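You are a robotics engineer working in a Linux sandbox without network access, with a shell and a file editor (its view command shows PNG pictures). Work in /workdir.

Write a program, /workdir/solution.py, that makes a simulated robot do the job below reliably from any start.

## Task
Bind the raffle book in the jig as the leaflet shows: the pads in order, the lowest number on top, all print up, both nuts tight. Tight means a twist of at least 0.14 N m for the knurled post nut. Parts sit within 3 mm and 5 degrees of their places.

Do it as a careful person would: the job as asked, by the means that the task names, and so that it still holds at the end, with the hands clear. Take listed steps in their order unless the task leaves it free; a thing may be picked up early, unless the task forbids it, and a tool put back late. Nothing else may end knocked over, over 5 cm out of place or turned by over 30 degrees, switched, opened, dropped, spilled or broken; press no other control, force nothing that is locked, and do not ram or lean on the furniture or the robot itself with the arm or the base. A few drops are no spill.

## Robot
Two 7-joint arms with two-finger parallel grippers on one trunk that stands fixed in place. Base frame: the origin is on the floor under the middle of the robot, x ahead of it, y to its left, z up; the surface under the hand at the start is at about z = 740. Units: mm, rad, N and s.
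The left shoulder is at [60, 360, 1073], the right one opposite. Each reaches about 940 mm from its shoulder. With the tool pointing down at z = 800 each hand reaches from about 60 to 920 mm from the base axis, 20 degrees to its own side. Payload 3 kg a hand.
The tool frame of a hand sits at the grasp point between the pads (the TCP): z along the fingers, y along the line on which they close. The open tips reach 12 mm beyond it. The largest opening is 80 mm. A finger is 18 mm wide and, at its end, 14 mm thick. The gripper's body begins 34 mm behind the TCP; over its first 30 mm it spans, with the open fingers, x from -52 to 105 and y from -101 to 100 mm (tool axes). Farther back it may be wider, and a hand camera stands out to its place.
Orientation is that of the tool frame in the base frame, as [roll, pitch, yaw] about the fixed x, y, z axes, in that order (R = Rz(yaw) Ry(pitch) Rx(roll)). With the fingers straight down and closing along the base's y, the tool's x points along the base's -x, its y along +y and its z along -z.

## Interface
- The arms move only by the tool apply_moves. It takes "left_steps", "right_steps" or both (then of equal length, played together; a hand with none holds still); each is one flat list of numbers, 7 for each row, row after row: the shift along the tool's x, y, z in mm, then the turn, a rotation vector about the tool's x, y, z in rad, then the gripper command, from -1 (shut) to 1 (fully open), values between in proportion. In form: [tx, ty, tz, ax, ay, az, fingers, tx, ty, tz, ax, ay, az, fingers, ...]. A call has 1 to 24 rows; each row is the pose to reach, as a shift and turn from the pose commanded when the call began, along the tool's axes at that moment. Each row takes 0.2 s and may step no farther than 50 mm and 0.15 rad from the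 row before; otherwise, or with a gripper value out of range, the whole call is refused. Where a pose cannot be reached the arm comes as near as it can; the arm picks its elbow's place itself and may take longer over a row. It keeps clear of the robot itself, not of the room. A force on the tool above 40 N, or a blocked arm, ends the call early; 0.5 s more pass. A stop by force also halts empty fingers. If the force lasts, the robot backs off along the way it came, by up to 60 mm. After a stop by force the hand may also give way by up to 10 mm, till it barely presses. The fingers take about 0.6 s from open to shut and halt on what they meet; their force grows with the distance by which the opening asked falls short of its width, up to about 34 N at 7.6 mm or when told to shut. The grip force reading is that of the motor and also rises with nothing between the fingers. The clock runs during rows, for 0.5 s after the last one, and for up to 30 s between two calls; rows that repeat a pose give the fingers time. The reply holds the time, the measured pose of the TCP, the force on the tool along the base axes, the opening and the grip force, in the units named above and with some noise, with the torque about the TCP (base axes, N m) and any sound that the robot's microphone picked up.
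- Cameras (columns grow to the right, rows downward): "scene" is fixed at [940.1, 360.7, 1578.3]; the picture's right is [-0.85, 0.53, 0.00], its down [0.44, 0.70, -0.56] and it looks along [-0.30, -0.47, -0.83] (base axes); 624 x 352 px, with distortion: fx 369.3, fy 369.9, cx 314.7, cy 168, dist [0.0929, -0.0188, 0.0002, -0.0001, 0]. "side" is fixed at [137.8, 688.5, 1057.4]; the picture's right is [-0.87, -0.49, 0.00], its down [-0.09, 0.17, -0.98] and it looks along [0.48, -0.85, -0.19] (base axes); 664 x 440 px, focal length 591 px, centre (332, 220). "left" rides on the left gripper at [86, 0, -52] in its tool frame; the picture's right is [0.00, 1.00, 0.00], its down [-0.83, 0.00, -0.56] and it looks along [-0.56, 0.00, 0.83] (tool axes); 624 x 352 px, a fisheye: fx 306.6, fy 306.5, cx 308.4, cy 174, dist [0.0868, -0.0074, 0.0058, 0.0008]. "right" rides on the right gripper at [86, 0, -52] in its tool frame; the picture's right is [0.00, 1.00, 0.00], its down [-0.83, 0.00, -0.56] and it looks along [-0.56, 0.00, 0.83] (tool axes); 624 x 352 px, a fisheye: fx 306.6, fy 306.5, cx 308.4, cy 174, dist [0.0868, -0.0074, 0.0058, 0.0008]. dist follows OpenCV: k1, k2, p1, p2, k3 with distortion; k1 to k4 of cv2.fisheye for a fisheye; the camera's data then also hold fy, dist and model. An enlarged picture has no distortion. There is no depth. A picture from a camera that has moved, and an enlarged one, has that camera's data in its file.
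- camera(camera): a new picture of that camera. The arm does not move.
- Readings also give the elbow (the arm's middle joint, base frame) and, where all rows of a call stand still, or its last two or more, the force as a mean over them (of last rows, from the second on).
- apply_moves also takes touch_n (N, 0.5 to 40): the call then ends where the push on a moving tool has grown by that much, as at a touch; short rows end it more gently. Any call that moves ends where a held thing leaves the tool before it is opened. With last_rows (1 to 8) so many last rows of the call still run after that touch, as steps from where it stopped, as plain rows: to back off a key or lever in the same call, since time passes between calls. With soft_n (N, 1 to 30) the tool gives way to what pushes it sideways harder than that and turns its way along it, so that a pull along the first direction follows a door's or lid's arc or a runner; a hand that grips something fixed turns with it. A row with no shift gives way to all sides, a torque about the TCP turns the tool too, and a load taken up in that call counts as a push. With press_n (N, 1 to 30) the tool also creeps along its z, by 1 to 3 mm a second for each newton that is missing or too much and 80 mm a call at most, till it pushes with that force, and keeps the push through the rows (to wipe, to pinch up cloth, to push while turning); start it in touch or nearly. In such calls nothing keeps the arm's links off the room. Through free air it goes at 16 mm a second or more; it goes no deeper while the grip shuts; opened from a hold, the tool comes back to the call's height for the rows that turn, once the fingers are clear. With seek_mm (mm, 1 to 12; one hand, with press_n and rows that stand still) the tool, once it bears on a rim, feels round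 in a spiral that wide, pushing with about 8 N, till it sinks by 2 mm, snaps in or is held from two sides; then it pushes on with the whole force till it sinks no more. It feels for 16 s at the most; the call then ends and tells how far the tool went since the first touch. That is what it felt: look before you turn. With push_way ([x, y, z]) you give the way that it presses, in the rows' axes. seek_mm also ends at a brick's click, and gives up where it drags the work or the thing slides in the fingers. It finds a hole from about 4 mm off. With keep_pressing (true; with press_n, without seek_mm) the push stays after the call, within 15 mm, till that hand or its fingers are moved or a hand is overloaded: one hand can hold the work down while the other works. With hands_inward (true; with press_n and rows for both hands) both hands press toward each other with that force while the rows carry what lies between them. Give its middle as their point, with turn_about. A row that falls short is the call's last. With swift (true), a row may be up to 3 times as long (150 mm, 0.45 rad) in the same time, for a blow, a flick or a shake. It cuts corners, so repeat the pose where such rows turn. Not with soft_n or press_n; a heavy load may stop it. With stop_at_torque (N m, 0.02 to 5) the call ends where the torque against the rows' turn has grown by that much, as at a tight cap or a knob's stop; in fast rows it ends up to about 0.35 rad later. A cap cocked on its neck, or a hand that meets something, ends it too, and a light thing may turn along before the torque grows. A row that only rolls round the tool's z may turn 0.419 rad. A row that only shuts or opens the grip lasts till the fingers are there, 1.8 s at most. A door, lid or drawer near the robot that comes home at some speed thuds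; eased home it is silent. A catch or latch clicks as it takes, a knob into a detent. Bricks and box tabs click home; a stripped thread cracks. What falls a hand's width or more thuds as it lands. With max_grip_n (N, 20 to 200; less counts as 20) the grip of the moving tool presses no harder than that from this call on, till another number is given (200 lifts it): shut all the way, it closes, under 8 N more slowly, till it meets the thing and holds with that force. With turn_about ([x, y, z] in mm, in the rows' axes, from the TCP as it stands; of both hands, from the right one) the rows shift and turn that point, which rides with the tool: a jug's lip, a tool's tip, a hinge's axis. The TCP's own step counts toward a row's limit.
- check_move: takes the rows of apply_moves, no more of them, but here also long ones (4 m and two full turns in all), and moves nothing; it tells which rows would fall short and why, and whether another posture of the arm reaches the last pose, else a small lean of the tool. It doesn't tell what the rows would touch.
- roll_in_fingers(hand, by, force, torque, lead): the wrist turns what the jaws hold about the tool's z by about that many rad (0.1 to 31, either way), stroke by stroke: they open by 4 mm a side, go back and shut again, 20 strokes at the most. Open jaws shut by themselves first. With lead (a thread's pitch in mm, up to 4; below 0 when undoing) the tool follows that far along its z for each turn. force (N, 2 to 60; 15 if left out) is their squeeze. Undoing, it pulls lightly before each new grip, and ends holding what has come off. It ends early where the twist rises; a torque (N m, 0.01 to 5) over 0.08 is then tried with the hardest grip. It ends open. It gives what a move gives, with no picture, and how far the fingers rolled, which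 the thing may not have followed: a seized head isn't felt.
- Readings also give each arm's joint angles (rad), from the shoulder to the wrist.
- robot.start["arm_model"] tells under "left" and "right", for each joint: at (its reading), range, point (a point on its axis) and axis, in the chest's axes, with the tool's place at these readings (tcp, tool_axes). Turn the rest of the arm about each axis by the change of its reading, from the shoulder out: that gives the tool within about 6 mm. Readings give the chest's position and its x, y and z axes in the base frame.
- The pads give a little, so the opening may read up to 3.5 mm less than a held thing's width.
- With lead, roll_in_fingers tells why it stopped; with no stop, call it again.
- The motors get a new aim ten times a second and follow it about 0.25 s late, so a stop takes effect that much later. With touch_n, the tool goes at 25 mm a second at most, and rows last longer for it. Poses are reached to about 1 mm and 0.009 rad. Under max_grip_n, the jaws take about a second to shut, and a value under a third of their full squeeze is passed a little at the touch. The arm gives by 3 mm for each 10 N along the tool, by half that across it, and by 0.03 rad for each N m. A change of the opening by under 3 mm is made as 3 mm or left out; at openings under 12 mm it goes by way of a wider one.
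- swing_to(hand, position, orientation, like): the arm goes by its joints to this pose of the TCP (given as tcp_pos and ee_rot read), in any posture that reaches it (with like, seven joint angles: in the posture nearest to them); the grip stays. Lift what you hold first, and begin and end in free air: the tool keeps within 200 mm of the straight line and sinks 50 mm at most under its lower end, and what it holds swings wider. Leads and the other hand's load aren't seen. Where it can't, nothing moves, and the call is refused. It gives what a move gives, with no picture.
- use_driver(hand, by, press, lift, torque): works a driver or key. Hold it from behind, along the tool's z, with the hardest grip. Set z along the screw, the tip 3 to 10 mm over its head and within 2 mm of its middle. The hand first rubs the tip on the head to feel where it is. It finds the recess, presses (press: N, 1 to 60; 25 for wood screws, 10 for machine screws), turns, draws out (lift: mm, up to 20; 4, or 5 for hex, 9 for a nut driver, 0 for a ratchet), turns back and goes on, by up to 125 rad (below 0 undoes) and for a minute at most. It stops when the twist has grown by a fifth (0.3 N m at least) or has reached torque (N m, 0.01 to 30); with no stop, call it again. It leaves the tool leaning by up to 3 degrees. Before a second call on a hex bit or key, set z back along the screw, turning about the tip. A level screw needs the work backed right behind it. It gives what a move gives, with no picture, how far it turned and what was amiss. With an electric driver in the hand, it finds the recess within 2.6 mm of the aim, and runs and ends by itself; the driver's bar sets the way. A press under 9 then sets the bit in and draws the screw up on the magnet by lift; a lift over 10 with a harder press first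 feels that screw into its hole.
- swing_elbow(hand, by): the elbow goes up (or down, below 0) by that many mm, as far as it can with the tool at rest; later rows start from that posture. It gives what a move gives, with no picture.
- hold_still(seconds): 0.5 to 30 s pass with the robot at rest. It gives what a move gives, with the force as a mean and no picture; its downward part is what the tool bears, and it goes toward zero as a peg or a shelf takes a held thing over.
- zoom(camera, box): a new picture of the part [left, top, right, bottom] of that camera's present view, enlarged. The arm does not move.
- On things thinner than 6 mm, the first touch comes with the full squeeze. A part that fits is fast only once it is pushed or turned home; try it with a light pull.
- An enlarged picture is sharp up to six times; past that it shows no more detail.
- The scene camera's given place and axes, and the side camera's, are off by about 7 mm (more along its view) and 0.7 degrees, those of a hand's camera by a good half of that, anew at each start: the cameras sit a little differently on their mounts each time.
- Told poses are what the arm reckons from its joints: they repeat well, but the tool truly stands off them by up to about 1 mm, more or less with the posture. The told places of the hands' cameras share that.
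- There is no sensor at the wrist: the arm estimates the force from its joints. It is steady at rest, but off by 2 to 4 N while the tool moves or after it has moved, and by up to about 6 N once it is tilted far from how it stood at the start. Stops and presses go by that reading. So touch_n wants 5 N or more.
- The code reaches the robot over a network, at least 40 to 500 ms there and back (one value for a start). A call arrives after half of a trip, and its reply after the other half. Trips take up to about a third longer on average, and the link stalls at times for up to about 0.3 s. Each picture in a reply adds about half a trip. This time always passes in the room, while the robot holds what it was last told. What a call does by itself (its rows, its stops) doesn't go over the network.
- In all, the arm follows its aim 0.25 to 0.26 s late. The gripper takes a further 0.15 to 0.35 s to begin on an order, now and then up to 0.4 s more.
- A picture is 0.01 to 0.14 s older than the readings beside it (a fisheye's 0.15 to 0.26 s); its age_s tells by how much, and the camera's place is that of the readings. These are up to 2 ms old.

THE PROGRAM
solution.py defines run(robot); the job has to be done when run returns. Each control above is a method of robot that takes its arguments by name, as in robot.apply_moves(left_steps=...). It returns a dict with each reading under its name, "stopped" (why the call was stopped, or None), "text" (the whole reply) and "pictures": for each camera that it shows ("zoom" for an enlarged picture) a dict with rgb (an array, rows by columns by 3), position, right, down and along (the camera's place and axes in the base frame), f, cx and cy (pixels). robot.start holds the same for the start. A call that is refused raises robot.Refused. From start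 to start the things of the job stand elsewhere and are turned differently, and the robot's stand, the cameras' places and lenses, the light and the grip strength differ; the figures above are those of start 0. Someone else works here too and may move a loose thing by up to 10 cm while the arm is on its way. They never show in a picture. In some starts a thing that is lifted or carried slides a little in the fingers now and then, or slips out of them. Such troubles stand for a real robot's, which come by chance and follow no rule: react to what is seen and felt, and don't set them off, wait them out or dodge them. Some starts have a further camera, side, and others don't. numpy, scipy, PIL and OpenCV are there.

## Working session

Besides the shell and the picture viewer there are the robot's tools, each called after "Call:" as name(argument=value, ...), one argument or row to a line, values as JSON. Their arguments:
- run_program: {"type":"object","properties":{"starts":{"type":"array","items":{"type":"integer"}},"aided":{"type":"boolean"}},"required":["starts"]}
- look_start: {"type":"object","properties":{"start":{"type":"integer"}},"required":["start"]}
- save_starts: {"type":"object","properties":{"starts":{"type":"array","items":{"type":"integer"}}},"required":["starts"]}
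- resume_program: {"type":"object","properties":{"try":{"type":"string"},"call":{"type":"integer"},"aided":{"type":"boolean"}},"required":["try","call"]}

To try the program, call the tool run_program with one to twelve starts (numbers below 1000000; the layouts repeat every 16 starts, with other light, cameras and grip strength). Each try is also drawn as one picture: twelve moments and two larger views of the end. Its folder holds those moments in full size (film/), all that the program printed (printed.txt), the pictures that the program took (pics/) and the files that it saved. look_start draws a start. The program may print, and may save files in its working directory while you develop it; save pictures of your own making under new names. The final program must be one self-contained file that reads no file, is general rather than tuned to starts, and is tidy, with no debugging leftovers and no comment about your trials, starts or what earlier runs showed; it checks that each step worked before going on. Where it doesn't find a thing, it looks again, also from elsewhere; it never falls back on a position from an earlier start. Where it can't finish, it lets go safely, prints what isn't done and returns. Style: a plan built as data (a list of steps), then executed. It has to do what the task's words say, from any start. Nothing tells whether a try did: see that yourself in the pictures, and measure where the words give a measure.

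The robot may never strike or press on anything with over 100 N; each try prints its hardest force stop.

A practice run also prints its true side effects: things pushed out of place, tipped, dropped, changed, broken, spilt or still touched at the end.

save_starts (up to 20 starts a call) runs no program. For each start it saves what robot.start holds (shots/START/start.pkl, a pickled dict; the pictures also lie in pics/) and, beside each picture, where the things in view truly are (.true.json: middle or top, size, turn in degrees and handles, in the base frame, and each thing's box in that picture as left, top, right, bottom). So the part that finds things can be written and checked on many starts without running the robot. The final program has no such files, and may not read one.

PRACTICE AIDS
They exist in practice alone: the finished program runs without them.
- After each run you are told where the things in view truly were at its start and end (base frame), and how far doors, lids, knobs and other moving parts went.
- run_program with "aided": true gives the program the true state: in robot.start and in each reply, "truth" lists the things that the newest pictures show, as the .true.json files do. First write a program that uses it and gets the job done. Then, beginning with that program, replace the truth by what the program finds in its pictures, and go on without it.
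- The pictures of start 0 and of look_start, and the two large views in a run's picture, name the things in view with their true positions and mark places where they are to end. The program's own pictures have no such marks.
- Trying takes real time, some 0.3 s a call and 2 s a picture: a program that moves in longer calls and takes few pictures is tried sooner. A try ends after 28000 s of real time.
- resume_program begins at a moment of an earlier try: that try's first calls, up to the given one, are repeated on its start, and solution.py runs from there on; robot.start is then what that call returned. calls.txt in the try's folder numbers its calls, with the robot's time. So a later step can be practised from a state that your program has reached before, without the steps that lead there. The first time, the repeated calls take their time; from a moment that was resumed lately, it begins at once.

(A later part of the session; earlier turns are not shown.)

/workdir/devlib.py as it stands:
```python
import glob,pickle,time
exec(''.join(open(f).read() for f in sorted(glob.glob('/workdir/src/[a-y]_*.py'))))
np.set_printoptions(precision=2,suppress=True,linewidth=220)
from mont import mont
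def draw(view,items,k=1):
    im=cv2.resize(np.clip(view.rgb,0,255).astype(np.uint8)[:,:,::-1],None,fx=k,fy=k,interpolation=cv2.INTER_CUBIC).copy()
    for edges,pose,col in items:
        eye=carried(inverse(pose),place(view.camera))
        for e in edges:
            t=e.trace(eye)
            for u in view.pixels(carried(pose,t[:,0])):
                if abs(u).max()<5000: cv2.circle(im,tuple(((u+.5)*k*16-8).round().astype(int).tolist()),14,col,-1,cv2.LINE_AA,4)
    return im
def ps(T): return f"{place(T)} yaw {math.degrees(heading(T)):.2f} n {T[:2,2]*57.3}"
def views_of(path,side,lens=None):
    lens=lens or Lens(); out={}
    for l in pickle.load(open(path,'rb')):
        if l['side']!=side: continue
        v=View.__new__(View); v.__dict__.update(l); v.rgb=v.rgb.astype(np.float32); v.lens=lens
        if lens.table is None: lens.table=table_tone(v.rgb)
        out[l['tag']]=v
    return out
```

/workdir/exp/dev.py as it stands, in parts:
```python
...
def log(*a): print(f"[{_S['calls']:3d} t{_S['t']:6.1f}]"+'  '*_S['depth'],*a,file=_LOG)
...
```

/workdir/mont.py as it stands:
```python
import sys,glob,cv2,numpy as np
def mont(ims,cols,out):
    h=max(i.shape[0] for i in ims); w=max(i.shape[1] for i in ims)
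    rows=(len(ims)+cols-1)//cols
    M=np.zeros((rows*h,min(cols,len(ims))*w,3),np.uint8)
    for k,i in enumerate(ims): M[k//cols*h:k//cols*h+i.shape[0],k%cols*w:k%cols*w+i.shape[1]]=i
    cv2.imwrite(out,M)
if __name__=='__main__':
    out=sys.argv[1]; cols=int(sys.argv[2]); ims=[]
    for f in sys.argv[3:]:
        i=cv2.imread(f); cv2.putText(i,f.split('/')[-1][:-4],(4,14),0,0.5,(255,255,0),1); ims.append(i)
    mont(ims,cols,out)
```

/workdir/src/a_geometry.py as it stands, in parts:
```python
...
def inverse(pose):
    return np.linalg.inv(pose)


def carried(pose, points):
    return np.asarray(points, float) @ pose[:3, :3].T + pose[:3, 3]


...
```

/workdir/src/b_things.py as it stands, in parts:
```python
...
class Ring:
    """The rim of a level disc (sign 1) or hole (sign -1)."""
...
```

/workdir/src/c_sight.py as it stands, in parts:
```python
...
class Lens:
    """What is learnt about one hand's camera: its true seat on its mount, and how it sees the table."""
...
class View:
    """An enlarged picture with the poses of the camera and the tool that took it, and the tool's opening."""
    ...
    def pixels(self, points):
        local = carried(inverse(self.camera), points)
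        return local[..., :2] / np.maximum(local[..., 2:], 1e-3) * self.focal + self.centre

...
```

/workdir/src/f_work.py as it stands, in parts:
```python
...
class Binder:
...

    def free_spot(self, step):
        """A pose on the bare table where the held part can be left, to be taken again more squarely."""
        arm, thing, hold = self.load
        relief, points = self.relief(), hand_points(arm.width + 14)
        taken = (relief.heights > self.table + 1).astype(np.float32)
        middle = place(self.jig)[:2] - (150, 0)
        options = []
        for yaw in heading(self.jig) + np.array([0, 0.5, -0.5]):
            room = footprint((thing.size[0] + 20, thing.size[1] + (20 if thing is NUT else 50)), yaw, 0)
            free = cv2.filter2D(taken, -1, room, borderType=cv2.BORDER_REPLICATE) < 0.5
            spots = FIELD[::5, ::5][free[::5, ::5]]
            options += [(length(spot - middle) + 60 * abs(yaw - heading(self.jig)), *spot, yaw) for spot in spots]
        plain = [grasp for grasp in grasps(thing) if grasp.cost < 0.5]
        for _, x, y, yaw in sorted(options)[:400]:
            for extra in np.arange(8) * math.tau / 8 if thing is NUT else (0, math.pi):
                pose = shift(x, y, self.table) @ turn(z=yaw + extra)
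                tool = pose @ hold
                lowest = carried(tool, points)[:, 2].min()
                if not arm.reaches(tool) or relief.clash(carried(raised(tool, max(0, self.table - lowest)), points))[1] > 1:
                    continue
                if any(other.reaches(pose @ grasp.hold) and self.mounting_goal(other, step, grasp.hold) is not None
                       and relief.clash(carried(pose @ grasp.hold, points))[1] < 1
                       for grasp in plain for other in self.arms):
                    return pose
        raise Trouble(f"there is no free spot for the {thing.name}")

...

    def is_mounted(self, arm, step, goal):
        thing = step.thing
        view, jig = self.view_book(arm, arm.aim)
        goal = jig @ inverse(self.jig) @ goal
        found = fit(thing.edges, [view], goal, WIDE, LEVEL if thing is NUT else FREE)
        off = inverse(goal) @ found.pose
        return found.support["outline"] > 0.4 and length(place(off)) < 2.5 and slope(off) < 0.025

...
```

```bash
cd /workdir && grep -v '^\S* *\S*\] *\. appl [lr] [0-9]*  \[[^|]*w [0-9.]* $' runs/011_start1/log.txt | cut -c1-250 | sed -n 1,110p
```

```text
[  1 t   2.4]  . appl r 9  [480.1, -480.1, 1020.0] F [2.8, 0.0, 0.6] w 79.9 
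[  2 t   5.2]  . appl l 11  [639.1, 156.1, 1078.5] F [0.6, -1.3, -0.3] w 79.9 
[  4 t   8.3]  . appl l 11  [479.4, 479.9, 1020.3] F [1.2, -0.4, 1.1] w 79.9 
[  5 t  11.1]  . appl r 11  [638.8, -155.2, 1079.0] F [0.9, 0.2, 1.1] w 79.9 
[  6 t  11.1] calibrate right 
[  7 t  13.0]    . appl r 3  [640.7, -105.3, 1040.3] F [0.3, -0.5, 0.9] w 79.9 
[  9 t  15.4]    . appl r 8  [553.1, -143.4, 907.0] F [0.1, 1.1, 0.3] w 79.9 
[ 11 t  17.9]    . appl r 9  [594.9, -47.5, 898.3] F [-0.5, 0.8, 0.2] w 79.9 
[ 13 t  20.9]    . appl r 12  [652.3, -177.0, 897.9] F [-0.7, 0.8, 0.7] w 79.9 
[ 15 t  25.2]    . appl r 18  [592.2, -102.7, 915.0] F [0.8, 0.6, 1.2] w 79.9 
[ 17 t  30.3]    . appl r 22  [585.2, -78.0, 908.5] F [1.4, 0.9, 0.7] w 79.9 
[ 18 t  33.1]    . appl r 11  [582.2, -67.0, 905.3] F [1.3, 0.8, 0.5] w 79.9 
[ 20 t  37.8]    . appl r 20  [639.1, -111.8, 911.1] F [1.8, 0.1, 0.9] w 79.9 
[ 22 t  41.1]    . appl r 13  [613.5, -145.4, 871.0] F [1.1, -0.3, 0.4] w 79.9 
[ 23 t  42.0]    . appl r 2  [613.6, -145.3, 865.5] F [0.9, -0.4, -0.2] w 79.9 
[ 24 t  42.0]   fit#1 v10 wood [ 605.29 -120.3   752.46] yaw -90.13 n [-0.   -0.01] {'outline': 0.91, 'screws': 0.85}
[ 24 t  42.0]   fit#2 v10 wood [ 605.29 -120.31  752.46] yaw -90.14 n [-0.   -0.02] {'outline': 0.91, 'screws': 0.86}
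[ 24 t  42.0] => calibrate True [ 605.29 -120.31  752.46] yaw -90.14 n [-0.   -0.02] seat [-1.2   0.81 -2.18] [-5.19  1.62  1.09] cpu 0.8
[ 24 t  42.0] calibrate left 
[ 25 t  43.6]    . appl r 2  [613.3, -145.6, 870.8] F [0.8, 0.6, 0.0] w 79.9 
[ 26 t  47.4]    . appl r 16  [479.7, -480.5, 1020.1] F [0.4, -0.4, 1.0] w 79.9 
[ 27 t  51.3]    . appl l 16  [579.9, -101.9, 1042.3] F [1.1, -0.6, 0.5] w 79.9 
[ 29 t  53.0]    . appl l 5  [561.7, -85.9, 908.2] F [2.0, -1.4, 0.6] w 79.9 
[ 31 t  55.3]    . appl l 8  [640.0, -60.7, 899.4] F [0.8, -0.7, 0.9] w 79.9 
[ 33 t  58.4]    . appl l 12  [545.6, -166.3, 900.1] F [1.7, -0.6, 0.1] w 79.9 
[ 35 t  63.1]    . appl l 20  [585.6, -137.1, 914.6] F [2.6, -1.1, 0.4] w 79.9 
[ 37 t  68.2]    . appl l 22  [573.2, -158.5, 908.5] F [2.4, -0.4, 0.4] w 79.9 
[ 38 t  71.0]    . appl l 11  [566.5, -167.9, 905.0] F [3.1, -0.6, -0.5] w 79.9 
[ 40 t  75.7]    . appl l 20  [634.5, -143.2, 911.6] F [0.9, -1.3, -0.5] w 79.9 
[ 42 t  78.9]    . appl l 13  [620.4, -102.9, 870.8] F [1.7, 0.0, -0.5] w 79.9 
[ 43 t  79.9]    . appl l 2  [620.2, -103.0, 866.0] F [1.3, 0.0, -0.2] w 79.9 
[ 44 t  79.9]   fit#3 v18 wood [ 604.42 -120.12  752.15] yaw -89.97 n [ 0.01 -0.  ] {'outline': 0.85, 'screws': 0.81}
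[ 44 t  79.9]   fit#4 v18 wood [ 604.42 -120.12  752.14] yaw -89.97 n [ 0.02 -0.  ] {'outline': 0.85, 'screws': 0.81}
[ 44 t  79.9] => calibrate True [ 604.42 -120.12  752.14] yaw -89.97 n [ 0.02 -0.  ] seat [-3.06  1.04  2.84] [-1.38 -6.57  5.18] cpu 0.9
[ 44 t  79.9] ==== STEP 0 lay the back board in the jig leaflet 870.0 table 740.3045068781223
[ 44 t  79.9] attempt lay the back board in the jig 
[ 44 t  79.9]   find back board
[ 45 t  83.4]      . appl l 2  [620.4, -102.8, 871.1] F [1.3, -0.3, -0.5] w 79.9 
[ 46 t  88.1]      . appl l 21  [490.2, 64.6, 934.5] F [2.0, -1.3, 0.8] w 79.9 
[ 47 t  88.1]     fit#5 v19 red [456.22  82.25 747.73] yaw 32.51 n [-0.28 -7.17] {'outline': 0.98, 'posts': 1.0}
[ 47 t  88.1]     fit#6 v19 red [456.25  82.25 747.68] yaw -147.51 n [-0.28 -7.08] {'outline': 0.98, 'posts': 0.02}
[ 47 t  88.1]   => find [456.22  82.25 747.73] yaw 32.51 n [-0.28 -7.17] cpu 2.6
[ 47 t  88.1]   choose_grasp lay the back board in the jig  
[ 47 t  88.1]   => choose_grasp left [50.  17.5 60. ] lean [-0.  0.  0.] yaw -90 cost 0.0 open 30 cpu 0.0
[ 47 t  88.1]   aim_point left lay the back board in the jig  
[ 48 t  94.1]      . appl l 22  [606.3, -142.7, 878.6] F [1.5, -0.5, -0.9] w 79.9 
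[ 49 t  95.5]      . appl l 4  [622.9, -170.4, 870.9] F [2.2, -0.1, -0.4] w 79.9 
[ 50 t  96.4]      . appl l 2  [622.8, -170.1, 860.5] F [2.3, -0.6, 0.5] w 79.9 
[ 51 t  96.4]     fit#7 v20 wood [ 604.96 -120.06  752.26] yaw -89.95 n [ 0.03 -0.  ] {'outline': 0.95, 'screws': 0.8}
[ 51 t  96.4]   => aim_point [ 604.96 -120.06  752.26] yaw -89.95 n [ 0.03 -0.  ] cpu 0.1
[ 51 t  96.4]   take left back board  
[ 52 t  98.1]      . appl l 2  [623.0, -170.4, 871.2] F [2.9, -0.7, 0.2] w 29.6 
[ 53 t 102.2]      . appl l 18  [488.9, 115.6, 871.2] F [2.4, -1.5, 0.7] w 29.6 
[ 54 t 103.2]      . appl l 2  [488.8, 115.8, 862.4] F [2.1, -0.4, 1.0] w 29.6 
[ 55 t 103.2]     fit#8 v21 red [456.06  82.73 747.43] yaw 32.52 n [-0.17 -7.23] {'outline': 0.93, 'posts': 1.0}
[ 56 t 104.5]      . appl l 3  [488.8, 116.5, 836.1] F [2.7, -0.7, 0.9] w 29.6 
[ 57 t 106.7]      . appl l 8 {'touch_n': 6.0} [488.1, 116.2, 812.5] F [3.0, -1.9, 1.2] w 29.6  T [0.39, 0.09, 0.16]
[ 58 t 108.1]      . appl l 2  [488.1, 116.1, 812.5] F [3.0, -1.9, 1.2] w 4.8 
[ 59 t 109.5]      . appl l 4  [488.4, 117.1, 831.8] F [2.2, -1.6, -0.7] w 4.8 
[ 60 t 110.4]    . appl l 2  [487.9, 117.0, 845.2] F [2.1, -1.6, -0.8] w 4.8 
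[ 61 t 112.9]    . appl l 18  [558.0, -32.1, 845.2] F [1.9, -0.6, -0.6] w 0.0 stopped in row 9 (left hand): the held thing left the tool; the commanded pose is now the measured one
[ 61 t 112.9]   TROUBLE the part slipped out of the fingers
[ 61 t 112.9] recover lay the back board in the jig
[ 62 t 114.1]    . appl l 3  [557.5, -32.1, 871.0] F [2.0, -0.6, -1.5] w 0.0 
[ 62 t 114.1] attempt lay the back board in the jig 
[ 62 t 114.1]   find back board
[ 63 t 118.0]      . appl l 17  [479.8, 480.4, 1021.0] F [2.5, -1.9, 0.4] w 0.0 
[ 64 t 121.4]      . appl r 14  [539.6, 8.0, 933.7] F [0.4, 1.4, 0.4] w 79.9 
[ 65 t 121.4]     fit#9 v22 red [491.64   2.06 745.31] yaw 164.70 n [-4.08  1.43] {'outline': 0.92, 'posts': 0.0}
[ 65 t 121.4]     fit#10 v22 red [491.55   2.09 745.51] yaw -15.33 n [-4.6   1.14] {'outline': 0.92, 'posts': 1.0}
[ 65 t 121.4]   => find [491.55   2.09 745.51] yaw -15.33 n [-4.6   1.14] cpu 0.9
[ 65 t 121.4]   choose_grasp lay the back board in the jig  
[ 65 t 121.4]   => choose_grasp left [-50.   17.5  60. ] lean [-0.  0.  0.] yaw -90 cost 0.0 open 30 cpu 0.0
[ 65 t 121.4]   aim_point left lay the back board in the jig  
[ 66 t 125.8]      . appl r 14  [480.2, -480.0, 1020.4] F [0.7, 1.9, 0.9] w 79.9 
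[ 67 t 130.9]      . appl l 22  [617.5, -46.5, 878.2] F [1.5, -0.1, -0.4] w 79.9 
[ 68 t 131.9]      . appl l 2  [622.7, -70.2, 871.3] F [0.5, 0.3, -0.9] w 79.9 
[ 69 t 132.9]      . appl l 2  [622.9, -70.2, 860.1] F [0.9, 0.7, -0.7] w 79.9 
[ 70 t 132.9]     fit#11 v23 wood [ 604.12 -120.26  751.71] yaw -89.88 n [ 0.03 -0.  ] {'outline': 0.71, 'screws': 0.81}
[ 70 t 132.9]   => aim_point [ 604.12 -120.26  751.71] yaw -89.88 n [ 0.03 -0.  ] cpu 0.1
[ 70 t 132.9]   take left back board  
[ 71 t 134.5]      . appl l 2  [622.8, -70.5, 871.6] F [1.0, -0.4, -1.7] w 29.9 
[ 72 t 137.5]      . appl l 12  [443.5, 33.3, 871.4] F [1.6, -1.0, 0.0] w 29.9 
[ 73 t 138.5]      . appl l 2  [443.0, 32.9, 851.2] F [0.3, -0.4, -0.1] w 29.9 
[ 74 t 138.5]     fit#12 v24 red [490.13   2.59 745.05] yaw -15.26 n [-4.46  1.33] {'outline': 0.9, 'posts': 0.89}
[ 75 t 139.8]      . appl l 3  [442.6, 34.5, 824.5] F [1.5, -0.6, 0.0] w 29.9 
[ 76 t 142.0]      . appl l 8 {'touch_n': 6.0} [441.9, 33.6, 800.8] F [1.7, -1.3, 0.1] w 29.9  T [0.05, 0.05, 0.23]
[ 77 t 143.3]      . appl l 2  [441.9, 33.6, 800.8] F [1.8, -1.2, 0.2] w 4.8 
[ 78 t 144.7]      . appl l 4  [441.6, 33.9, 820.9] F [2.3, 0.1, -1.9] w 4.8 
[ 79 t 145.7]    . appl l 2  [441.4, 34.1, 845.2] F [1.5, 0.0, 0.1] w 4.8 
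[ 80 t 148.8]    . appl l 12  [622.6, -70.1, 846.0] F [1.2, -1.4, -1.3] w 4.8 
[ 80 t 148.8]   in_hand left back board 
[ 81 t 148.8]     fit#13 v25 red [ 606.09 -119.98  785.42] yaw -89.78 n [ 0.06 -0.66] {'outline': 0.9, 'posts': 0.94}
[ 81 t 148.8]   => in_hand [-50.51  16.64  60.02] lean [ 0.   -0.57  0.  ] yaw -90.34 cpu 0.1
[ 81 t 148.8]   lay_in lay the back board in the jig 
[ 82 t 150.1]      . appl l 3  [620.7, -69.3, 825.7] F [1.1, -0.9, -1.3] w 4.8 
[ 82 t 150.1]     in_hand left back board 
[ 83 t 150.1]       fit#14 v26 red [ 603.77 -119.62  765.56] yaw -89.70 n [ 0.1  -0.06] {'outline': 0.9, 'posts': 0.9}
[ 83 t 150.1]     => in_hand [-50.3   17.09  60.12] lean [ 0.04 -0.5   0.  ] yaw -90.30 cpu 0.1
[ 84 t 151.2]      . appl l 2  [620.9, -69.9, 822.7] F [1.1, -0.8, -1.1] w 4.8 
[ 85 t 153.8]      . appl l 12 {'touch_n': 6.0} [621.6, -70.2, 818.2] F [1.7, -0.4, -1.2] w 4.8 stopped in row 10 (left hand): the force on the tool changed by as much as was asked; the commanded pose now lies on the row's line, as far along as the t
[ 86 t 154.8]      . appl l 2  [621.5, -70.0, 825.4] F [2.3, -0.1, -0.4] w 4.8 
[ 87 t 155.8]      . appl l 2  [621.5, -69.8, 826.4] F [2.4, 0.0, -0.5] w 4.8 
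[ 87 t 155.8]     in_hand left back board 
[ 88 t 155.8]       fit#15 v27 red [ 602.99 -120.4   767.07] yaw -89.79 n [ 1.5  -0.06] {'outline': 0.86, 'posts': 0.89}
[ 88 t 155.8]     => in_hand [-50.59  17.15  59.74] lean [ 1.44 -0.5   0.  ] yaw -90.21 cpu 0.1
[ 89 t 156.9]      . appl l 2  [621.0, -70.0, 823.2] F [2.0, -0.4, -0.3] w 4.8 
[ 90 t 159.3]      . appl l 12 {'touch_n': 6.0} [621.3, -70.3, 818.7] F [1.6, -0.9, 1.8] w 4.8 stopped in row 9 (left hand): the force on the tool changed by as much as was asked; the commanded pose now lies on the row's line, as far along as the too
[ 91 t 160.2]      . appl l 2  [621.2, -69.7, 826.9] F [1.9, -0.9, 0.0] w 4.8 
[ 92 t 161.2]      . appl l 2  [621.2, -69.6, 825.5] F [2.0, -1.1, 0.2] w 4.8 
```

View /workdir/runs/011_start1/film.png

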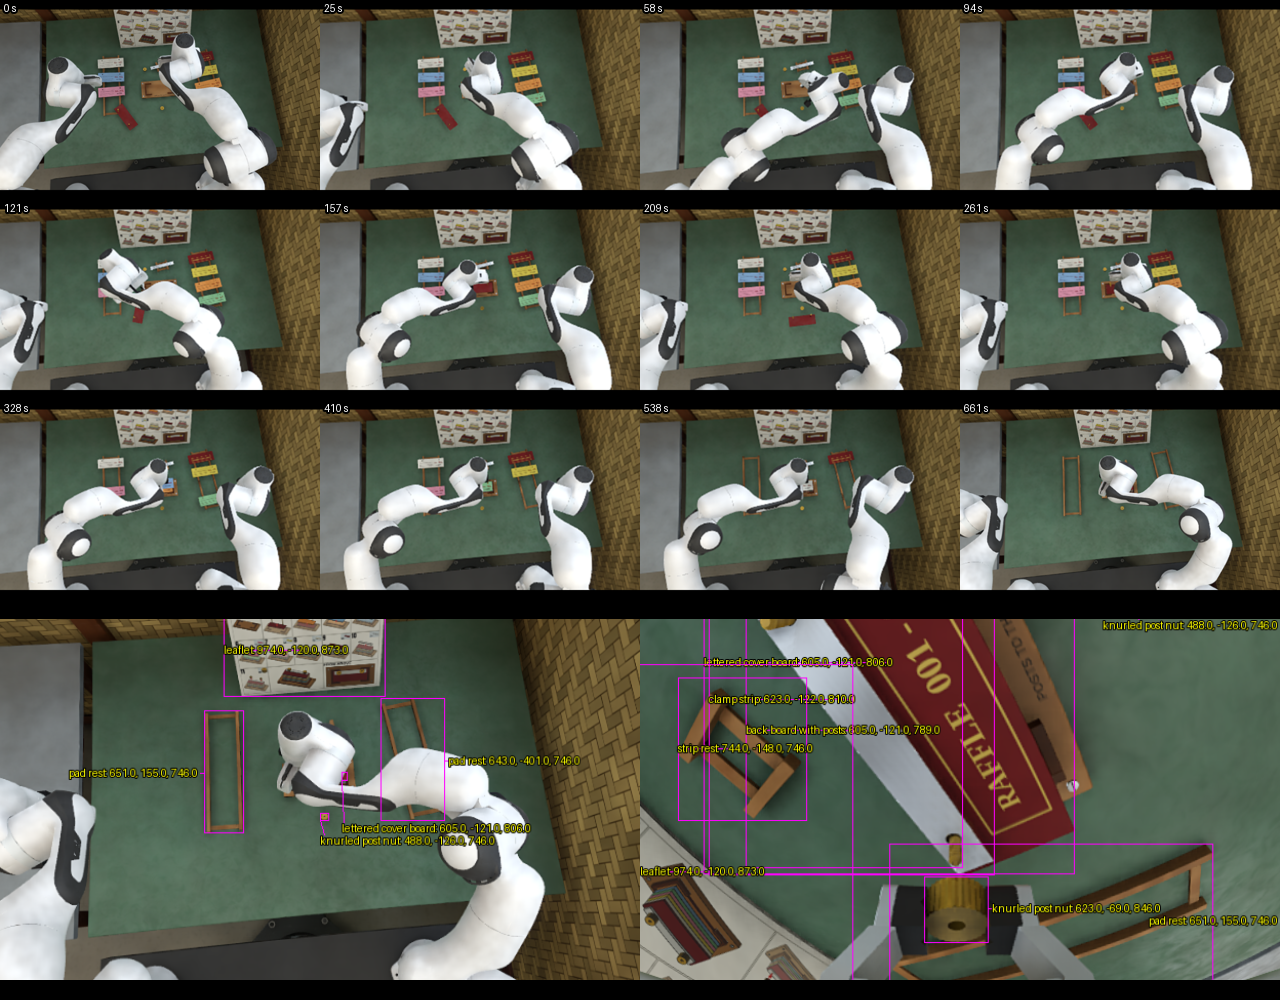

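```bash
cd /workdir && cat > lg.py <<'EOF'
import sys,re
# lg.py run level from to : level 0 headlines, 1 +fits, 2 +guarded moves, 3 all
run=sys.argv[1]; lev=int(sys.argv[2]); lo=int(sys.argv[3]) if len(sys.argv)>3 else 0; hi=int(sys.argv[4]) if len(sys.argv)>4 else 99999
for l in open(f'/workdir/runs/{run}/log.txt'):
    m=re.match(r'\[ *(\d+) t *([\d.]+)\] *(.*)',l)
    if not m: print(l.rstrip()); continue
    n=int(m[1]); s=m[3].strip()
    if not lo<=n<=hi: continue
    s=re.sub(r'\((left|right) hand\): the force on the tool changed by as much as was asked.*?(T \[|$)',r'TOUCH \2',s); s=s.replace('; the commanded pose is now the measured one','').replace("{'touch_n': 6.0}",'~')
    s=re.sub(r' +',' ',s).replace('[ ','[').replace("'",''); s=re.sub(r' cpu [\d.]+','',s); s=re.sub(r'(?<=\]) T \[.*\]$','',s) if '~' in s else s
    if s.startswith('. '): k=3 if re.search(r'w [\d.]+ *$',s) and '~' not in s and '{' not in s else (2 if 'stopped' not in s and 'sound' not in s.lower() else 1)
    elif s.startswith('fit#'): k=1
    elif s.startswith(('====','TROUBLE','=> choose','=> is_m','=> free','=> calib','truth')): k=0
    elif s.startswith('=>'): k=1
    else: k=3 if s.startswith(('find','in_hand','aim_point','choose','is_mounted','free_spot','attempt')) else 1
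    if '~' in s: s=re.sub(r' T \[.*\]$','',s)
    if k<=lev: print(n,s[:230])
EOF
python lg.py 011_start1 2 90 200 | grep -v '^[0-9]* fit#.*wood'
```

```text
90 . appl l 12 ~ [621.3, -70.3, 818.7] F [1.6, -0.9, 1.8] w 4.8 stopped in row 9 TOUCH
93 fit#16 v28 red [604.22 -120.65 765.64] yaw -90.43 n [0.78 0.66] {outline: 0.67, posts: 0.85}
93 => in_hand [-50.49 15.77 60.66] lean [2.16 -0.22 0. ] yaw -89.58
95 . appl l 12 ~ [620.9, -70.5, 818.7] F [2.2, -1.1, 1.6] w 4.8 stopped in row 9 TOUCH
98 fit#17 v29 red [604.35 -119.65 766.45] yaw -90.72 n [0.13 0.56] {outline: 0.56, posts: 0.87}
98 => in_hand [-49.96 14.99 60.58] lean [2.6 -0. 0. ] yaw -89.02
100 . appl l 12 ~ [618.7, -69.5, 818.7] F [2.0, -2.1, 0.5] w 4.8 stopped in row 9 TOUCH
103 fit#18 v30 red [603.44 -119.83 765.34] yaw -90.62 n [0.68 0.2 ] {outline: 0.52, posts: 0.82}
103 => in_hand [-49.88 14.6 61.21] lean [3.25 0.24 0. ] yaw -88.59
105 . appl l 12 ~ [617.8, -71.1, 818.5] F [2.4, -1.7, 1.0] w 4.8 stopped in row 11 TOUCH
108 fit#19 v31 red [603.67 -120.46 766.35] yaw -90.85 n [0.71 0.24] {outline: 0.39, posts: 0.81}
108 => in_hand [-49.61 13.63 61.24] lean [3.97 0.46 0. ] yaw -87.90
110 . appl l 12 ~ [618.8, -69.7, 818.5] F [1.3, -1.1, -0.1] w 4.8 stopped in row 10 TOUCH
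111 TROUBLE the back board does not go in between the fences
111 TROUBLE the back board does not go in between the fences
111 recover lay the back board in the jig
111 set_aside lay the back board in the jig
111 => free_spot [420. -120. 740.3] yaw -90.14 n [0. 0.]
115 . appl l 4 ~ [434.1, -70.7, 810.6] F [2.4, -0.8, 0.0] w 4.8
116 . appl l 7 ~ [433.7, -70.2, 800.2] F [2.6, -0.3, 0.2] w 4.8
123 fit#20 v32 red [418.98 -120.49 739.71] yaw 91.59 n [0.06 -0.3 ] {outline: 0.98, posts: 0.0}
123 fit#21 v32 red [418.99 -120.47 739.72] yaw -88.42 n [-0.02 -0.23] {outline: 0.98, posts: 1.0}
123 => find [418.99 -120.47 739.72] yaw -88.42 n [0. 0.]
123 => choose_grasp right [50. 17.5 60. ] lean [0. -0. 0.] yaw 90 cost 0.0 open 30
126 => aim_point [605.2 -120.3 753.1] yaw -90.11 n [-0. -0.03]
126 take right back board
130 fit#23 v34 red [419.01 -119.85 739.68] yaw -88.19 n [-0.04 -0.21] {outline: 0.96, posts: 1.0}
132 . appl r 9 ~ [438.3, -169.4, 799.2] F [0.6, 0.2, 0.6] w 30.3
137 fit#24 v35 red [605.59 -121.12 785.02] yaw -90.19 n [0.22 0.28] {outline: 0.93, posts: 0.93}
137 => in_hand [50.41 17.36 59.5 ] lean [-0.07 0.07 0. ] yaw 89.99
137 lay_in lay the back board in the jig
139 fit#25 v36 red [604.93 -120.53 765.97] yaw -90.26 n [-0.03 0.19] {outline: 0.88, posts: 0.93}
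139 => in_hand [49.89 17.93 60.35] lean [-0.31 -0.01 -0. ] yaw 89.94
141 . appl r 12 ~ [623.4, -170.5, 814.5] F [0.4, 0.3, 4.1] w 4.8
145 fit#27 v37 red [605.98 -117.83 754.86] yaw -90.04 n [-0.27 -3.43] {outline: 0.88, posts: 0.93}
145 => is_mounted False
148 fit#28 v38 red [606.43 -117.44 754.73] yaw 89.87 n [0.36 -1.9 ] {outline: 0.81, posts: 0.0}
148 fit#29 v38 red [606.37 -117.86 754.95] yaw -90.28 n [-0.22 -3.21] {outline: 0.88, posts: 1.0}
148 => find [606.37 -117.86 754.95] yaw -90.28 n [-0.22 -3.21]
148 => choose_grasp right [50. 17.5 60. ] lean [0. -0. 0.] yaw 90 cost 0.0 open 30
151 => aim_point [605.27 -120.28 752.85] yaw -90.10 n [-0.01 -0.02]
151 take right back board
153 fit#31 v40 red [606.41 -117.3 755.06] yaw -89.90 n [-0.31 -3.48] {outline: 0.9, posts: 0.95}
155 . appl r 9 ~ [623.9, -170.4, 811.9] F [1.4, 0.9, 1.1] w 30.3
159 fit#32 v41 red [603.95 -119.89 785.26] yaw -90.20 n [0.35 0.17] {outline: 0.87, posts: 0.93}
159 => in_hand [49.63 17.97 59.7 ] lean [0.35 -0.03 0. ] yaw 90.11
159 lay_in lay the back board in the jig
161 fit#33 v42 red [605.23 -120.45 767.34] yaw -89.90 n [-0.07 -0.02] {outline: 0.91, posts: 0.92}
161 => in_hand [50.06 17.75 58.96] lean [0.16 -0. 0. ] yaw 89.99
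163 . appl r 12 ~ [622.9, -170.3, 811.1] F [0.5, 0.5, 0.8] w 4.8
167 fit#35 v43 red [605.8 -119.96 750.78] yaw -89.78 n [-0.3 -0.47] {outline: 0.88, posts: 0.95}
167 => is_mounted True
167 truth {name: back board with posts, centre: [605.0, -120.0, 789.0], size: [152.0, 56.0, 74.0], yaw: -90.0, tilt: 0, foot_top_z: [752.0, 826.0]}
167 ==== STEP 1 thread the orange pad on the posts leaflet 870.0 table 740.3045068781223
170 fit#36 v44 orange [600.66 -405.61 751.9 ] yaw 98.48 n [-0.42 0.12] {outline: 1.0, holes: 0.34}
170 fit#37 v44 orange [600.63 -405.64 751.89] yaw -81.52 n [-0.01 0.12] {outline: 1.0, holes: 1.0}
170 => find [600.63 -405.64 751.89] yaw -81.52 n [0. 0.]
170 => choose_grasp right [8. -0. 12.8] lean [0. 0. 0.] yaw 180 cost 0.0 open 68
173 fit#39 v45 post [604.82 -121.77 752.45] yaw -90.16 n [0. -0.03] {posts: 1.0}
173 => aim_point [604.82 -121.77 756.45] yaw -90.16 n [0. -0.03]
173 take right orange pad
177 fit#40 v46 orange [600.27 -406.19 751.47] yaw -81.58 n [0.04 -0.17] {outline: 1.0, holes: 1.0}
179 . appl r 8 ~ [601.9, -414.2, 764.5] F [0.6, 0.5, 0.8] w 68.0
184 fit#41 v47 orange [605.7 -120.33 840.76] yaw -90.13 n [0.03 0.02] {outline: 0.68, holes: 0.97}
184 => in_hand [7.57 -0.19 12.74] lean [-0. 0.02 0. ] yaw 179.94
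184 thread thread the orange pad on the posts
186 . appl r 10 ~ [604.7, -129.4, 829.2] F [1.0, 0.9, 0.1] w 54.4
187 fit#42 v48 orange [605.29 -121.17 816.4 ] yaw -90.08 n [-0.08 0.03] {outline: 0.78, holes: 0.97}
187 => in_hand [8.24 -0.56 12.8 ] lean [-0.17 -0.08 -0. ] yaw -179.99
188 . appl r 12 ~ [604.8, -129.3, 773.3] F [1.3, 0.4, 1.0] w 54.4
189 . appl r 6 ~ [604.7, -129.2, 768.4] F [1.0, 1.0, 1.0] w 54.4
193 fit#44 v49 orange [604.96 -120.66 755.52] yaw -90.06 n [-0.01 -0.21] {outline: 0.94, holes: 0.72}
193 => is_mounted True
193 truth {name: orange ticket pad, centre: [605.0, -121.0, 760.0], size: [150.0, 55.0, 8.0], yaw: -90.0, tilt: 0, foot_top_z: [756.0, 764.0]}
193 ==== STEP 2 thread the blue pad on the posts leaflet 870.0 table 740.3045068781223
197 fit#45 v50 blue [695. 153.56 753.06] yaw 87.00 n [-1.61 0.23] {outline: 1.0, holes: 0.38}
197 fit#46 v50 blue [695. 153.58 753.1 ] yaw -93.00 n [-1.56 0.28] {outline: 1.0, holes: 0.91}
197 => find [695. 153.58 753.1 ] yaw -93.00 n [0. 0.]
197 => choose_grasp left [-8. 0. 12.8] lean [0. -0. 0.] yaw 0 cost 0.0 open 68
200 fit#48 v51 post [604.9 -121.96 752.04] yaw -90.39 n [0.02 0.01] {posts: 0.95}
200 => aim_point [604.9 -121.95 764.04] yaw -90.39 n [0.02 0.01]
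200 take left blue pad
  File "solution.py", line 1254, in run
    try: _run(spy)
         ~~~~^^^^^
  File "solution.py", line 1166, in run
    if not binder.carry_out(step):
           ~~~~~~~~~~~~~~~~^^^^^^
  File "solution.py", line 1233, in carry_out
    r=_carry_out(self,step)
  File "solution.py", line 1152, in carry_out
    if self.attempt(step, shunned):
       ~~~~~~~~~~~~^^^^^^^^^^^^^^^
  File "solution.py", line 1199, in g
    try: r=f(self,*a,**k)
           ~^^^^^^^^^^^^^
  File "solution.py", line 1134, in attempt
    getattr(self, step.method)(step, aimed)
    ~~~~~~~~~~~~~~~~~~~~~~~~~~^^^^^^^^^^^^^
  File "solution.py", line 1199, in g
    try: r=f(self,*a,**k)
           ~^^^^^^^^^^^^^
  File "solution.py", line 1106, in screw_on
    raise SystemExit
SystemExit
```

```bash
cd /workdir && python lg.py 011_start1 1 200 999 | grep -v '^[0-9]* fit#.*wood' | grep -v '^ ' | grep -v -e ' take ' -e ' thread thread' | cut -c1-170 | grep -v 'holes: 0.[0-4]'
```

```text
200 fit#48 v51 post [604.9 -121.96 752.04] yaw -90.39 n [0.02 0.01] {posts: 0.95}
200 => aim_point [604.9 -121.95 764.04] yaw -90.39 n [0.02 0.01]
204 fit#49 v52 blue [694.73 154.52 750.99] yaw -93.07 n [0.12 0.31] {outline: 1.0, holes: 1.0}
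211 fit#50 v53 blue [605.43 -121.36 839.88] yaw -90.42 n [0.28 0.3 ] {outline: 0.88, holes: 1.0}
211 => in_hand [-7.99 -0.45 12.86] lean [0.25 0.41 0. ] yaw 0.31
213 . appl l 10 ~ [605.1, -114.4, 837.3] F [1.6, -1.2, 1.1] w 54.4 stopped in row 8 TOUCH
215 fit#51 v54 blue [604.43 -121.8 838.5 ] yaw -90.42 n [-0.13 0.38] {outline: 0.85, holes: 1.0}
215 => in_hand [-7.61 -0.46 12.25] lean [0.18 0.67 0. ] yaw 0.20
217 . appl l 10 ~ [604.7, -113.2, 835.2] F [1.3, -0.6, -0.6] w 54.4 stopped in row 8 TOUCH
219 fit#52 v55 blue [604.76 -123.48 838.38] yaw -90.28 n [0.08 0.38] {outline: 0.87, holes: 1.0}
219 => in_hand [-7.9 -0.71 12.27] lean [0.1 1.01 0. ] yaw 0.18
221 . appl l 10 ~ [604.9, -115.0, 837.3] F [2.1, -0.1, -0.8] w 54.4 stopped in row 7 TOUCH
223 fit#53 v56 blue [604.04 -123.28 837.39] yaw -90.31 n [0.28 -0.15] {outline: 0.85, holes: 0.97}
223 => in_hand [-7.81 -0.25 12.69] lean [0.07 1.17 0. ] yaw 0.22
226 fit#54 v57 blue [604.96 -120.51 815.93] yaw -90.33 n [-0.3 -0.11] {outline: 0.83, holes: 0.94}
226 => in_hand [-7.74 -0.34 12.56] lean [0.02 1.2 0. ] yaw 0.23
232 fit#56 v58 blue [604.72 -121.28 763.51] yaw -90.32 n [0.09 0.32] {outline: 0.94, holes: 0.75}
232 => is_mounted True
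232 truth {name: blue ticket pad, centre: [605.0, -121.0, 768.0], size: [150.0, 55.0, 8.0], yaw: -90.0, tilt: 0, foot_top_z: [764.0, 772.0]}
232 ==== STEP 3 thread the green pad on the posts leaflet 870.0 table 740.3045068781223
236 fit#58 v59 green [513.9 -417.08 751.65] yaw -82.10 n [0.25 0.03] {outline: 1.0, holes: 1.0}
236 => find [513.9 -417.08 751.65] yaw -82.10 n [0. 0.]
236 => choose_grasp right [8. -0. 12.8] lean [0. 0. 0.] yaw 180 cost 0.0 open 68
239 fit#60 v60 post [605.98 -119.53 752.67] yaw -89.98 n [-0. -0.03] {posts: 0.99}
239 => aim_point [605.98 -119.54 772.67] yaw -89.98 n [-0. -0.03]
243 fit#61 v61 green [514.06 -416.73 751.75] yaw -82.05 n [-0.05 -0.11] {outline: 1.0, holes: 1.0}
250 fit#62 v62 green [606.61 -120.57 837.72] yaw -90.10 n [-0.02 2.19] {outline: 0.81, holes: 1.0}
250 => in_hand [8.14 -0.49 15.58] lean [0.07 1.79 0. ] yaw 179.97
253 fit#63 v63 green [606.01 -119.46 815.74] yaw -90.09 n [-0.24 0.2 ] {outline: 0.84, holes: 0.88}
253 => in_hand [8.5 -0.43 15.63] lean [0.08 1.81 0. ] yaw 179.90
259 fit#65 v64 green [606.55 -119.35 771.43] yaw -90.12 n [0.02 -0.16] {outline: 0.94, holes: 0.69}
259 => is_mounted True
259 truth {name: green ticket pad, centre: [606.0, -120.0, 776.0], size: [150.0, 55.0, 8.0], yaw: -90.0, tilt: 0, foot_top_z: [772.0, 780.0]}
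259 ==== STEP 4 thread the pink pad on the posts leaflet 870.0 table 740.3045068781223
263 fit#67 v65 pink [607.58 155.23 752.83] yaw -89.43 n [-0.26 0.63] {outline: 1.0, holes: 0.84}
263 => find [607.58 155.23 752.83] yaw -89.43 n [0. 0.]
263 => choose_grasp left [-8. 0. 12.8] lean [0. -0. 0.] yaw 0 cost 0.0 open 68
266 fit#69 v66 post [606.2 -121.45 751.8 ] yaw -90.50 n [0.02 0.01] {posts: 0.98}
266 => aim_point [606.21 -121.44 779.8 ] yaw -90.50 n [0.02 0.01]
270 fit#70 v67 pink [607.84 155.88 751.1 ] yaw -89.55 n [0.24 0.36] {outline: 1.0, holes: 1.0}
277 fit#71 v68 pink [605.67 -120.02 839.84] yaw -90.12 n [-0.01 -0.16] {outline: 0.87, holes: 1.0}
277 => in_hand [-7.85 -0.58 13.04] lean [0.43 0.24 0. ] yaw 0.02
279 . appl l 10 ~ [605.7, -114.1, 837.8] F [1.9, -0.4, 0.7] w 54.4 stopped in row 7 TOUCH
281 fit#72 v69 pink [606.56 -121.34 837.57] yaw -90.68 n [0.2 -0.17] {outline: 0.87, holes: 1.0}
281 => in_hand [-8.07 -0.3 12.81] lean [0.41 0.4 0. ] yaw 0.06
283 . appl l 10 ~ [605.9, -113.0, 836.3] F [1.0, 0.5, 0.4] w 54.4 stopped in row 8 TOUCH
285 fit#73 v70 pink [606.25 -121.36 838.05] yaw -90.71 n [0.09 0.18] {outline: 0.87, holes: 1.0}
285 => in_hand [-8.01 -0.77 12.77] lean [0.4 0.59 0. ] yaw 0.09
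287 . appl l 10 ~ [606.3, -114.4, 837.8] F [2.5, -0.5, 1.5] w 54.4 stopped in row 7 TOUCH
289 fit#74 v71 pink [605.12 -123.23 836.99] yaw -90.19 n [0.27 -0.2 ] {outline: 0.86, holes: 1.0}
289 => in_hand [-8.07 -0.72 13.38] lean [0.36 0.61 0. ] yaw 0.09
292 fit#75 v72 pink [605.92 -120.41 815.41] yaw -90.43 n [-0.11 -0.23] {outline: 0.9, holes: 0.94}
292 => in_hand [-7.96 -0.66 13.06] lean [0.27 0.69 0. ] yaw 0.04
298 fit#77 v73 pink [605.63 -120.3 778.78] yaw -90.34 n [0.07 0.35] {outline: 0.95, holes: 0.72}
298 => is_mounted True
298 truth {name: pink ticket pad, centre: [606.0, -121.0, 784.0], size: [150.0, 55.0, 8.0], yaw: -90.0, tilt: 0, foot_top_z: [780.0, 788.0]}
298 ==== STEP 5 thread the yellow pad on the posts leaflet 870.0 table 740.3045068781223
302 fit#79 v74 yellow [686.42 -395.61 751.44] yaw -85.03 n [-0.3 -0.09] {outline: 1.0, holes: 1.0}
302 => find [686.42 -395.61 751.44] yaw -85.03 n [0. 0.]
302 => choose_grasp right [8. -0. 12.8] lean [0. 0. 0.] yaw 180 cost 0.0 open 68
305 fit#81 v75 post [606.21 -119.57 752.7 ] yaw -89.89 n [-0. -0.02] {posts: 0.98}
305 => aim_point [606.21 -119.58 788.7 ] yaw -89.89 n [-0. -0.02]
309 fit#82 v76 yellow [686.51 -395.58 751.7 ] yaw -85.04 n [-0.02 -0.14] {outline: 1.0, holes: 1.0}
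316 fit#83 v77 yellow [604.55 -120.23 839.67] yaw -90.09 n [0.08 -0.08] {outline: 0.94, holes: 1.0}
316 => in_hand [8.75 -0.26 12.34] lean [-0.36 -0.08 -0. ] yaw 179.96
319 fit#84 v78 yellow [605.33 -120.22 811.52] yaw -90.08 n [0.1 2.39] {outline: 0.97, holes: 0.75}
319 => in_hand [9.11 -0.25 17.31] lean [-0.28 2.39 0. ] yaw 179.96
321 fit#85 v79 yellow [605.66 -120.44 832.81] yaw -90.08 n [0.28 2.38] {outline: 0.95, holes: 1.0}
321 => in_hand [8.68 -0.23 17.14] lean [-0.1 2.38 0. ] yaw 179.97
324 fit#86 v80 yellow [606.08 -119.85 816.46] yaw -90.08 n [0. 0.04] {outline: 0.94, holes: 1.0}
324 => in_hand [8.76 -0.27 16.84] lean [-0.09 2.45 0. ] yaw -179.98
330 fit#88 v81 yellow [606.48 -119.3 787.38] yaw -89.61 n [0.01 -0.21] {outline: 0.99, holes: 0.62}
330 => is_mounted True
330 truth {name: yellow ticket pad, centre: [606.0, -120.0, 792.0], size: [150.0, 55.0, 8.0], yaw: -90.0, tilt: 0, foot_top_z: [788.0, 796.0]}
330 ==== STEP 6 thread the white pad on the posts leaflet 870.0 table 740.3045068781223
334 fit#90 v82 white [782.19 152.86 752.17] yaw -90.00 n [-1.11 0.27] {outline: 1.0, holes: 0.97}
334 => find [782.19 152.86 752.17] yaw -90.00 n [0. 0.]
334 => choose_grasp left [-8. 0. 12.8] lean [0. -0. 0.] yaw 0 cost 0.0 open 68
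337 fit#92 v83 post [605.53 -120.6 752.21] yaw -90.27 n [0.02 0.01] {posts: 0.94}
337 => aim_point [605.54 -120.59 796.21] yaw -90.27 n [0.02 0.01]
341 fit#93 v84 white [781.6 152.36 750.84] yaw -90.10 n [0.14 0.32] {outline: 1.0, holes: 1.0}
348 fit#94 v85 white [605.6 -119.64 840.02] yaw -90.16 n [-0.02 0.12] {outline: 0.96, holes: 1.0}
348 => in_hand [-7.41 -0.41 12.89] lean [0.02 0.52 0. ] yaw 0.05
351 fit#95 v86 white [606.06 -120.25 816.1 ] yaw -90.11 n [-0.06 0.13] {outline: 0.96, holes: 1.0}
351 => in_hand [-7.52 -0.27 12.62] lean [-0.03 0.53 0. ] yaw 0.01
357 fit#97 v87 white [605.09 -120.65 794.96] yaw -90.11 n [0.07 0.32] {outline: 0.99, holes: 0.75}
357 => is_mounted True
357 truth {name: white ticket pad, centre: [605.0, -121.0, 800.0], size: [150.0, 55.0, 8.0], yaw: -90.0, tilt: 0, foot_top_z: [796.0, 804.0]}
357 ==== STEP 7 thread the cover on the posts leaflet 870.0 table 740.3045068781223
363 fit#99 v89 red [773.16 -385.77 752.15] yaw -83.04 n [-0.25 -0.21] {outline: 1.0, holes: 1.0}
363 => find [773.16 -385.77 752.15] yaw -83.04 n [0. 0.]
363 => choose_grasp right [8. -0. 12.8] lean [0. 0. 0.] yaw 180 cost 0.0 open 69
366 fit#101 v90 post [605.88 -119.79 752.54] yaw -89.99 n [-0. -0.02] {posts: 0.96}
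366 => aim_point [605.88 -119.81 804.54] yaw -89.99 n [-0. -0.02]
370 fit#102 v91 red [772.78 -385.64 751.02] yaw -83.07 n [-0.05 -0.14] {outline: 1.0, holes: 1.0}
377 fit#103 v92 red [605.52 -119.69 840.62] yaw -90.05 n [0.28 0. ] {outline: 0.95, holes: 0.97}
377 => in_hand [9.01 -0.37 12.28] lean [-0.09 -0.17 -0. ] yaw -179.90
380 fit#104 v93 red [605.27 -119.36 816.47] yaw -90.05 n [0.24 0.02] {outline: 0.94, holes: 0.5}
380 => in_hand [8.94 -0.02 12.03] lean [-0.14 -0.15 -0. ] yaw -179.90
386 => is_mounted True
386 truth {name: lettered cover board, centre: [605.0, -120.0, 806.0], size: [152.0, 56.0, 4.0], yaw: -90.0, tilt: 0, foot_top_z: [804.0, 808.0]}
386 ==== STEP 8 thread the clamp strip on the posts leaflet 870.0 table 740.3045068781223
389 fit#107 v95 steel [743.91 -148.56 751.43] yaw 99.61 n [-1.3 -0.09] {outline: 1.0, holes: 1.0}
389 => find [743.91 -148.56 751.43] yaw 99.61 n [0. 0.]
389 => choose_grasp right [-24. 0. 12.8] lean [0. -0. 0.] yaw 0 cost 1.3 open 31
392 fit#109 v96 post [606.13 -120.78 752.77] yaw -90.12 n [-0. -0.02] {posts: 1.0}
392 => aim_point [623.62 -120.84 808.77] yaw 89.88 n [-0. -0.02]
396 fit#110 v97 steel [743.82 -148.37 750.72] yaw 99.54 n [-0.37 -0.62] {outline: 1.0, holes: 0.97}
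403 fit#111 v98 steel [622.58 -120.47 840.57] yaw 90.23 n [0.33 -0.12] {outline: 0.94, holes: 1.0}
403 => in_hand [-25.1 0.16 13.39] lean [0.05 0.52 0. ] yaw -0.25
406 fit#112 v99 steel [623.55 -120.75 817.07] yaw 89.56 n [-0.4 -0.37] {outline: 0.95, holes: 0.59}
406 => in_hand [-24.87 -0.03 13.49] lean [0.3 0.89 0. ] yaw -0.03
412 fit#114 v100 steel [623.77 -120.49 808. ] yaw 89.60 n [-1.11 -0.51] {outline: 1.0, holes: 0.69}
412 => is_mounted True
412 truth {name: clamp strip, centre: [623.0, -122.0, 810.0], size: [140.0, 18.0, 5.0], yaw: -90.0, tilt: 0, foot_top_z: [808.0, 813.0]}
412 ==== STEP 9 tighten a nut on the left post leaflet 870.0 table 740.3045068781223
415 fit#115 v101 brass [488.19 -126.2 740.96] yaw 0.01 n [-0. -0.] {outline: 1.0, holes: 1.0, flanks: 0.0}
415 fit#116 v101 brass [488.19 -126.2 740.95] yaw -0.00 n [-0. -0.] {outline: 1.0, holes: 1.0, flanks: 0.0}
415 fit#117 v101 brass [488.2 -126.24 769.05] yaw 12.64 n [0. -0.] {outline: 1.0, holes: 1.0, flanks: 0.0}
415 fit#118 v101 brass [488.2 -126.29 796.11] yaw 12.91 n [0. -0.] {outline: 0.0, holes: 1.0, flanks: 0.0}
415 fit#119 v101 brass [488.21 -126.31 818.67] yaw -29.83 n [0. 0.] {outline: 0.0, holes: 1.0, flanks: 0.0}
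417 fit#121 v102 brass [730.33 -44.97 741.07] yaw 0.00 n [-0. -0.] {outline: 1.0, holes: 1.0, flanks: 1.0}
417 => find [730.33 -44.97 741.07] yaw 0.00 n [0. 0.]
417 => choose_grasp right [-0. -0. 13.5] lean [0. -0. 0.] yaw 60 cost 0.0 open 34.6
420 fit#123 v103 post [605.87 -121.1 752.68] yaw -90.20 n [-0. -0.02] {posts: 1.0}
420 => aim_point [623.54 -71.18 813.7 ] yaw -0.20 n [-0. -0.02]
424 fit#124 v104 brass [730.47 -45.9 740.75] yaw 0.02 n [0. 0.] {outline: 1.0, holes: 1.0, flanks: 1.0}
429 . appl r 3 [730.3, -46.0, 853.9] F [1.1, 0.0, 0.4] w 0.0 stopped in row 3 (right hand): the held thing left the tool
429 TROUBLE the part slipped out of the fingers
429 recover tighten a nut on the left post
432 fit#125 v105 brass [730.55 -44.53 740.72] yaw 0.00 n [-0. -0.] {outline: 1.0, holes: 1.0, flanks: 1.0}
432 => find [730.55 -44.53 740.72] yaw 0.00 n [0. 0.]
432 => choose_grasp right [-0. -0. 13.5] lean [0. -0. 0.] yaw 60 cost 0.0 open 34.6
435 fit#127 v106 post [605.65 -120.89 752.66] yaw -90.23 n [-0. -0.02] {posts: 1.0}
435 => aim_point [623.36 -70.98 813.68] yaw -0.23 n [-0. -0.02]
439 fit#128 v107 brass [730.18 -45.66 740.29] yaw -0.01 n [0. 0.] {outline: 1.0, holes: 1.0, flanks: 1.0}
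446 fit#129 v108 brass [623.3 -69.91 840.78] yaw 0.00 n [0.11 -0.06] {outline: 0.8, holes: 1.0, flanks: 0.86}
446 => in_hand [-0.52 -0.77 13.22] lean [-0.02 -0.03 -0. ] yaw 60.02
446 screw_on tighten a nut on the left post
446 Traceback (most recent call last):
SystemExit
```

```bash
cd /workdir && cat >> devlib.py <<'EOF'
def stream(path):
    with open(path,'rb') as f:
        while True:
            try: yield pickle.load(f)
            except EOFError: return
class Run:
    def __init__(s,name):
        s.raw={d['number']:d for d in stream(f'/workdir/runs/{name}/views.pkl')}; s.fits={d['n']:d for d in stream(f'/workdir/runs/{name}/fits.pkl')}
    def view(s,n):
        d=s.raw[n]; v=View.__new__(View); v.__dict__.update({k:d[k] for k in ('told','tool','opening','focal','centre','number','side','truth')})
        v.rgb=cv2.imdecode(d['jpg'],1)[:,:,::-1].astype(np.float32); v.lens=Lens(); v.lens.seat=d['seat'].copy(); v.lens.table=d['table']; return v
    def edges(s,n): return [globals()[t](**k) for t,k in s.fits[n]['edges']]
    def show(s,n,k=1):
        f=s.fits[n]; im=draw(s.view(f['views'][-1]),[(s.edges(n),f['pose'],(255,255,0))],k); cv2.putText(im,f"#{n} v{f['views'][-1]}",(5,20),0,.6,(0,255,255),2); return im
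def crop(v,p,mm,size=400,items=()):
    c=v.pixels(np.array([p]))[0]; r=mm*v.focal/carried(inverse(v.camera),p)[2]; k=size/2/r
    w=View.__new__(View); w.__dict__.update(v.__dict__); w.focal=v.focal*k; w.centre=(v.centre-c)*k+size/2
    w.rgb=cv2.warpAffine(v.rgb,np.array([[k,0,size/2-k*c[0]],[0,k,size/2-k*c[1]]]),(size,size),flags=cv2.INTER_CUBIC)
    return draw(w,items)
EOF
cat > show.py <<'EOF'
from devlib import *
import sys
R=Run(sys.argv[1]); size=int(sys.argv[2]); ims=[]
for a in sys.argv[3:]:
    if a[0]=='v': im=draw(R.view(int(a[1:])),[]); cv2.putText(im,a,(5,20),0,.6,(0,255,255),2)
    else: im=R.show(int(a))
    ims.append(cv2.resize(im,(size,size),interpolation=cv2.INTER_AREA))
mont(ims,min(len(ims),max(1,1900//size)),'v/a.png')
EOF
cat > t5.py <<'EOF'
from devlib import *
R=Run('011_start1'); ims=[]
for n in (39,48,92,123):
    f=R.fits[n]; v=R.view(f['views'][0]); ims.append(cv2.resize(R.show(n),(400,400),interpolation=cv2.INTER_AREA))
    for x in (-50,50): ims.append(crop(v,carried(f['pose'],[x,17.5,68]),14,400,[([Ring('a','post',(x,17.5,74),1.5)],f['pose'],(255,255,0))]))
for n in (50,124,129,13,14,18): ims.append(cv2.resize(R.show(n),(400,400),interpolation=cv2.INTER_AREA))
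mont(ims,6,'v/a.png')
EOF
python t5.py
```

```text
(no output)
```

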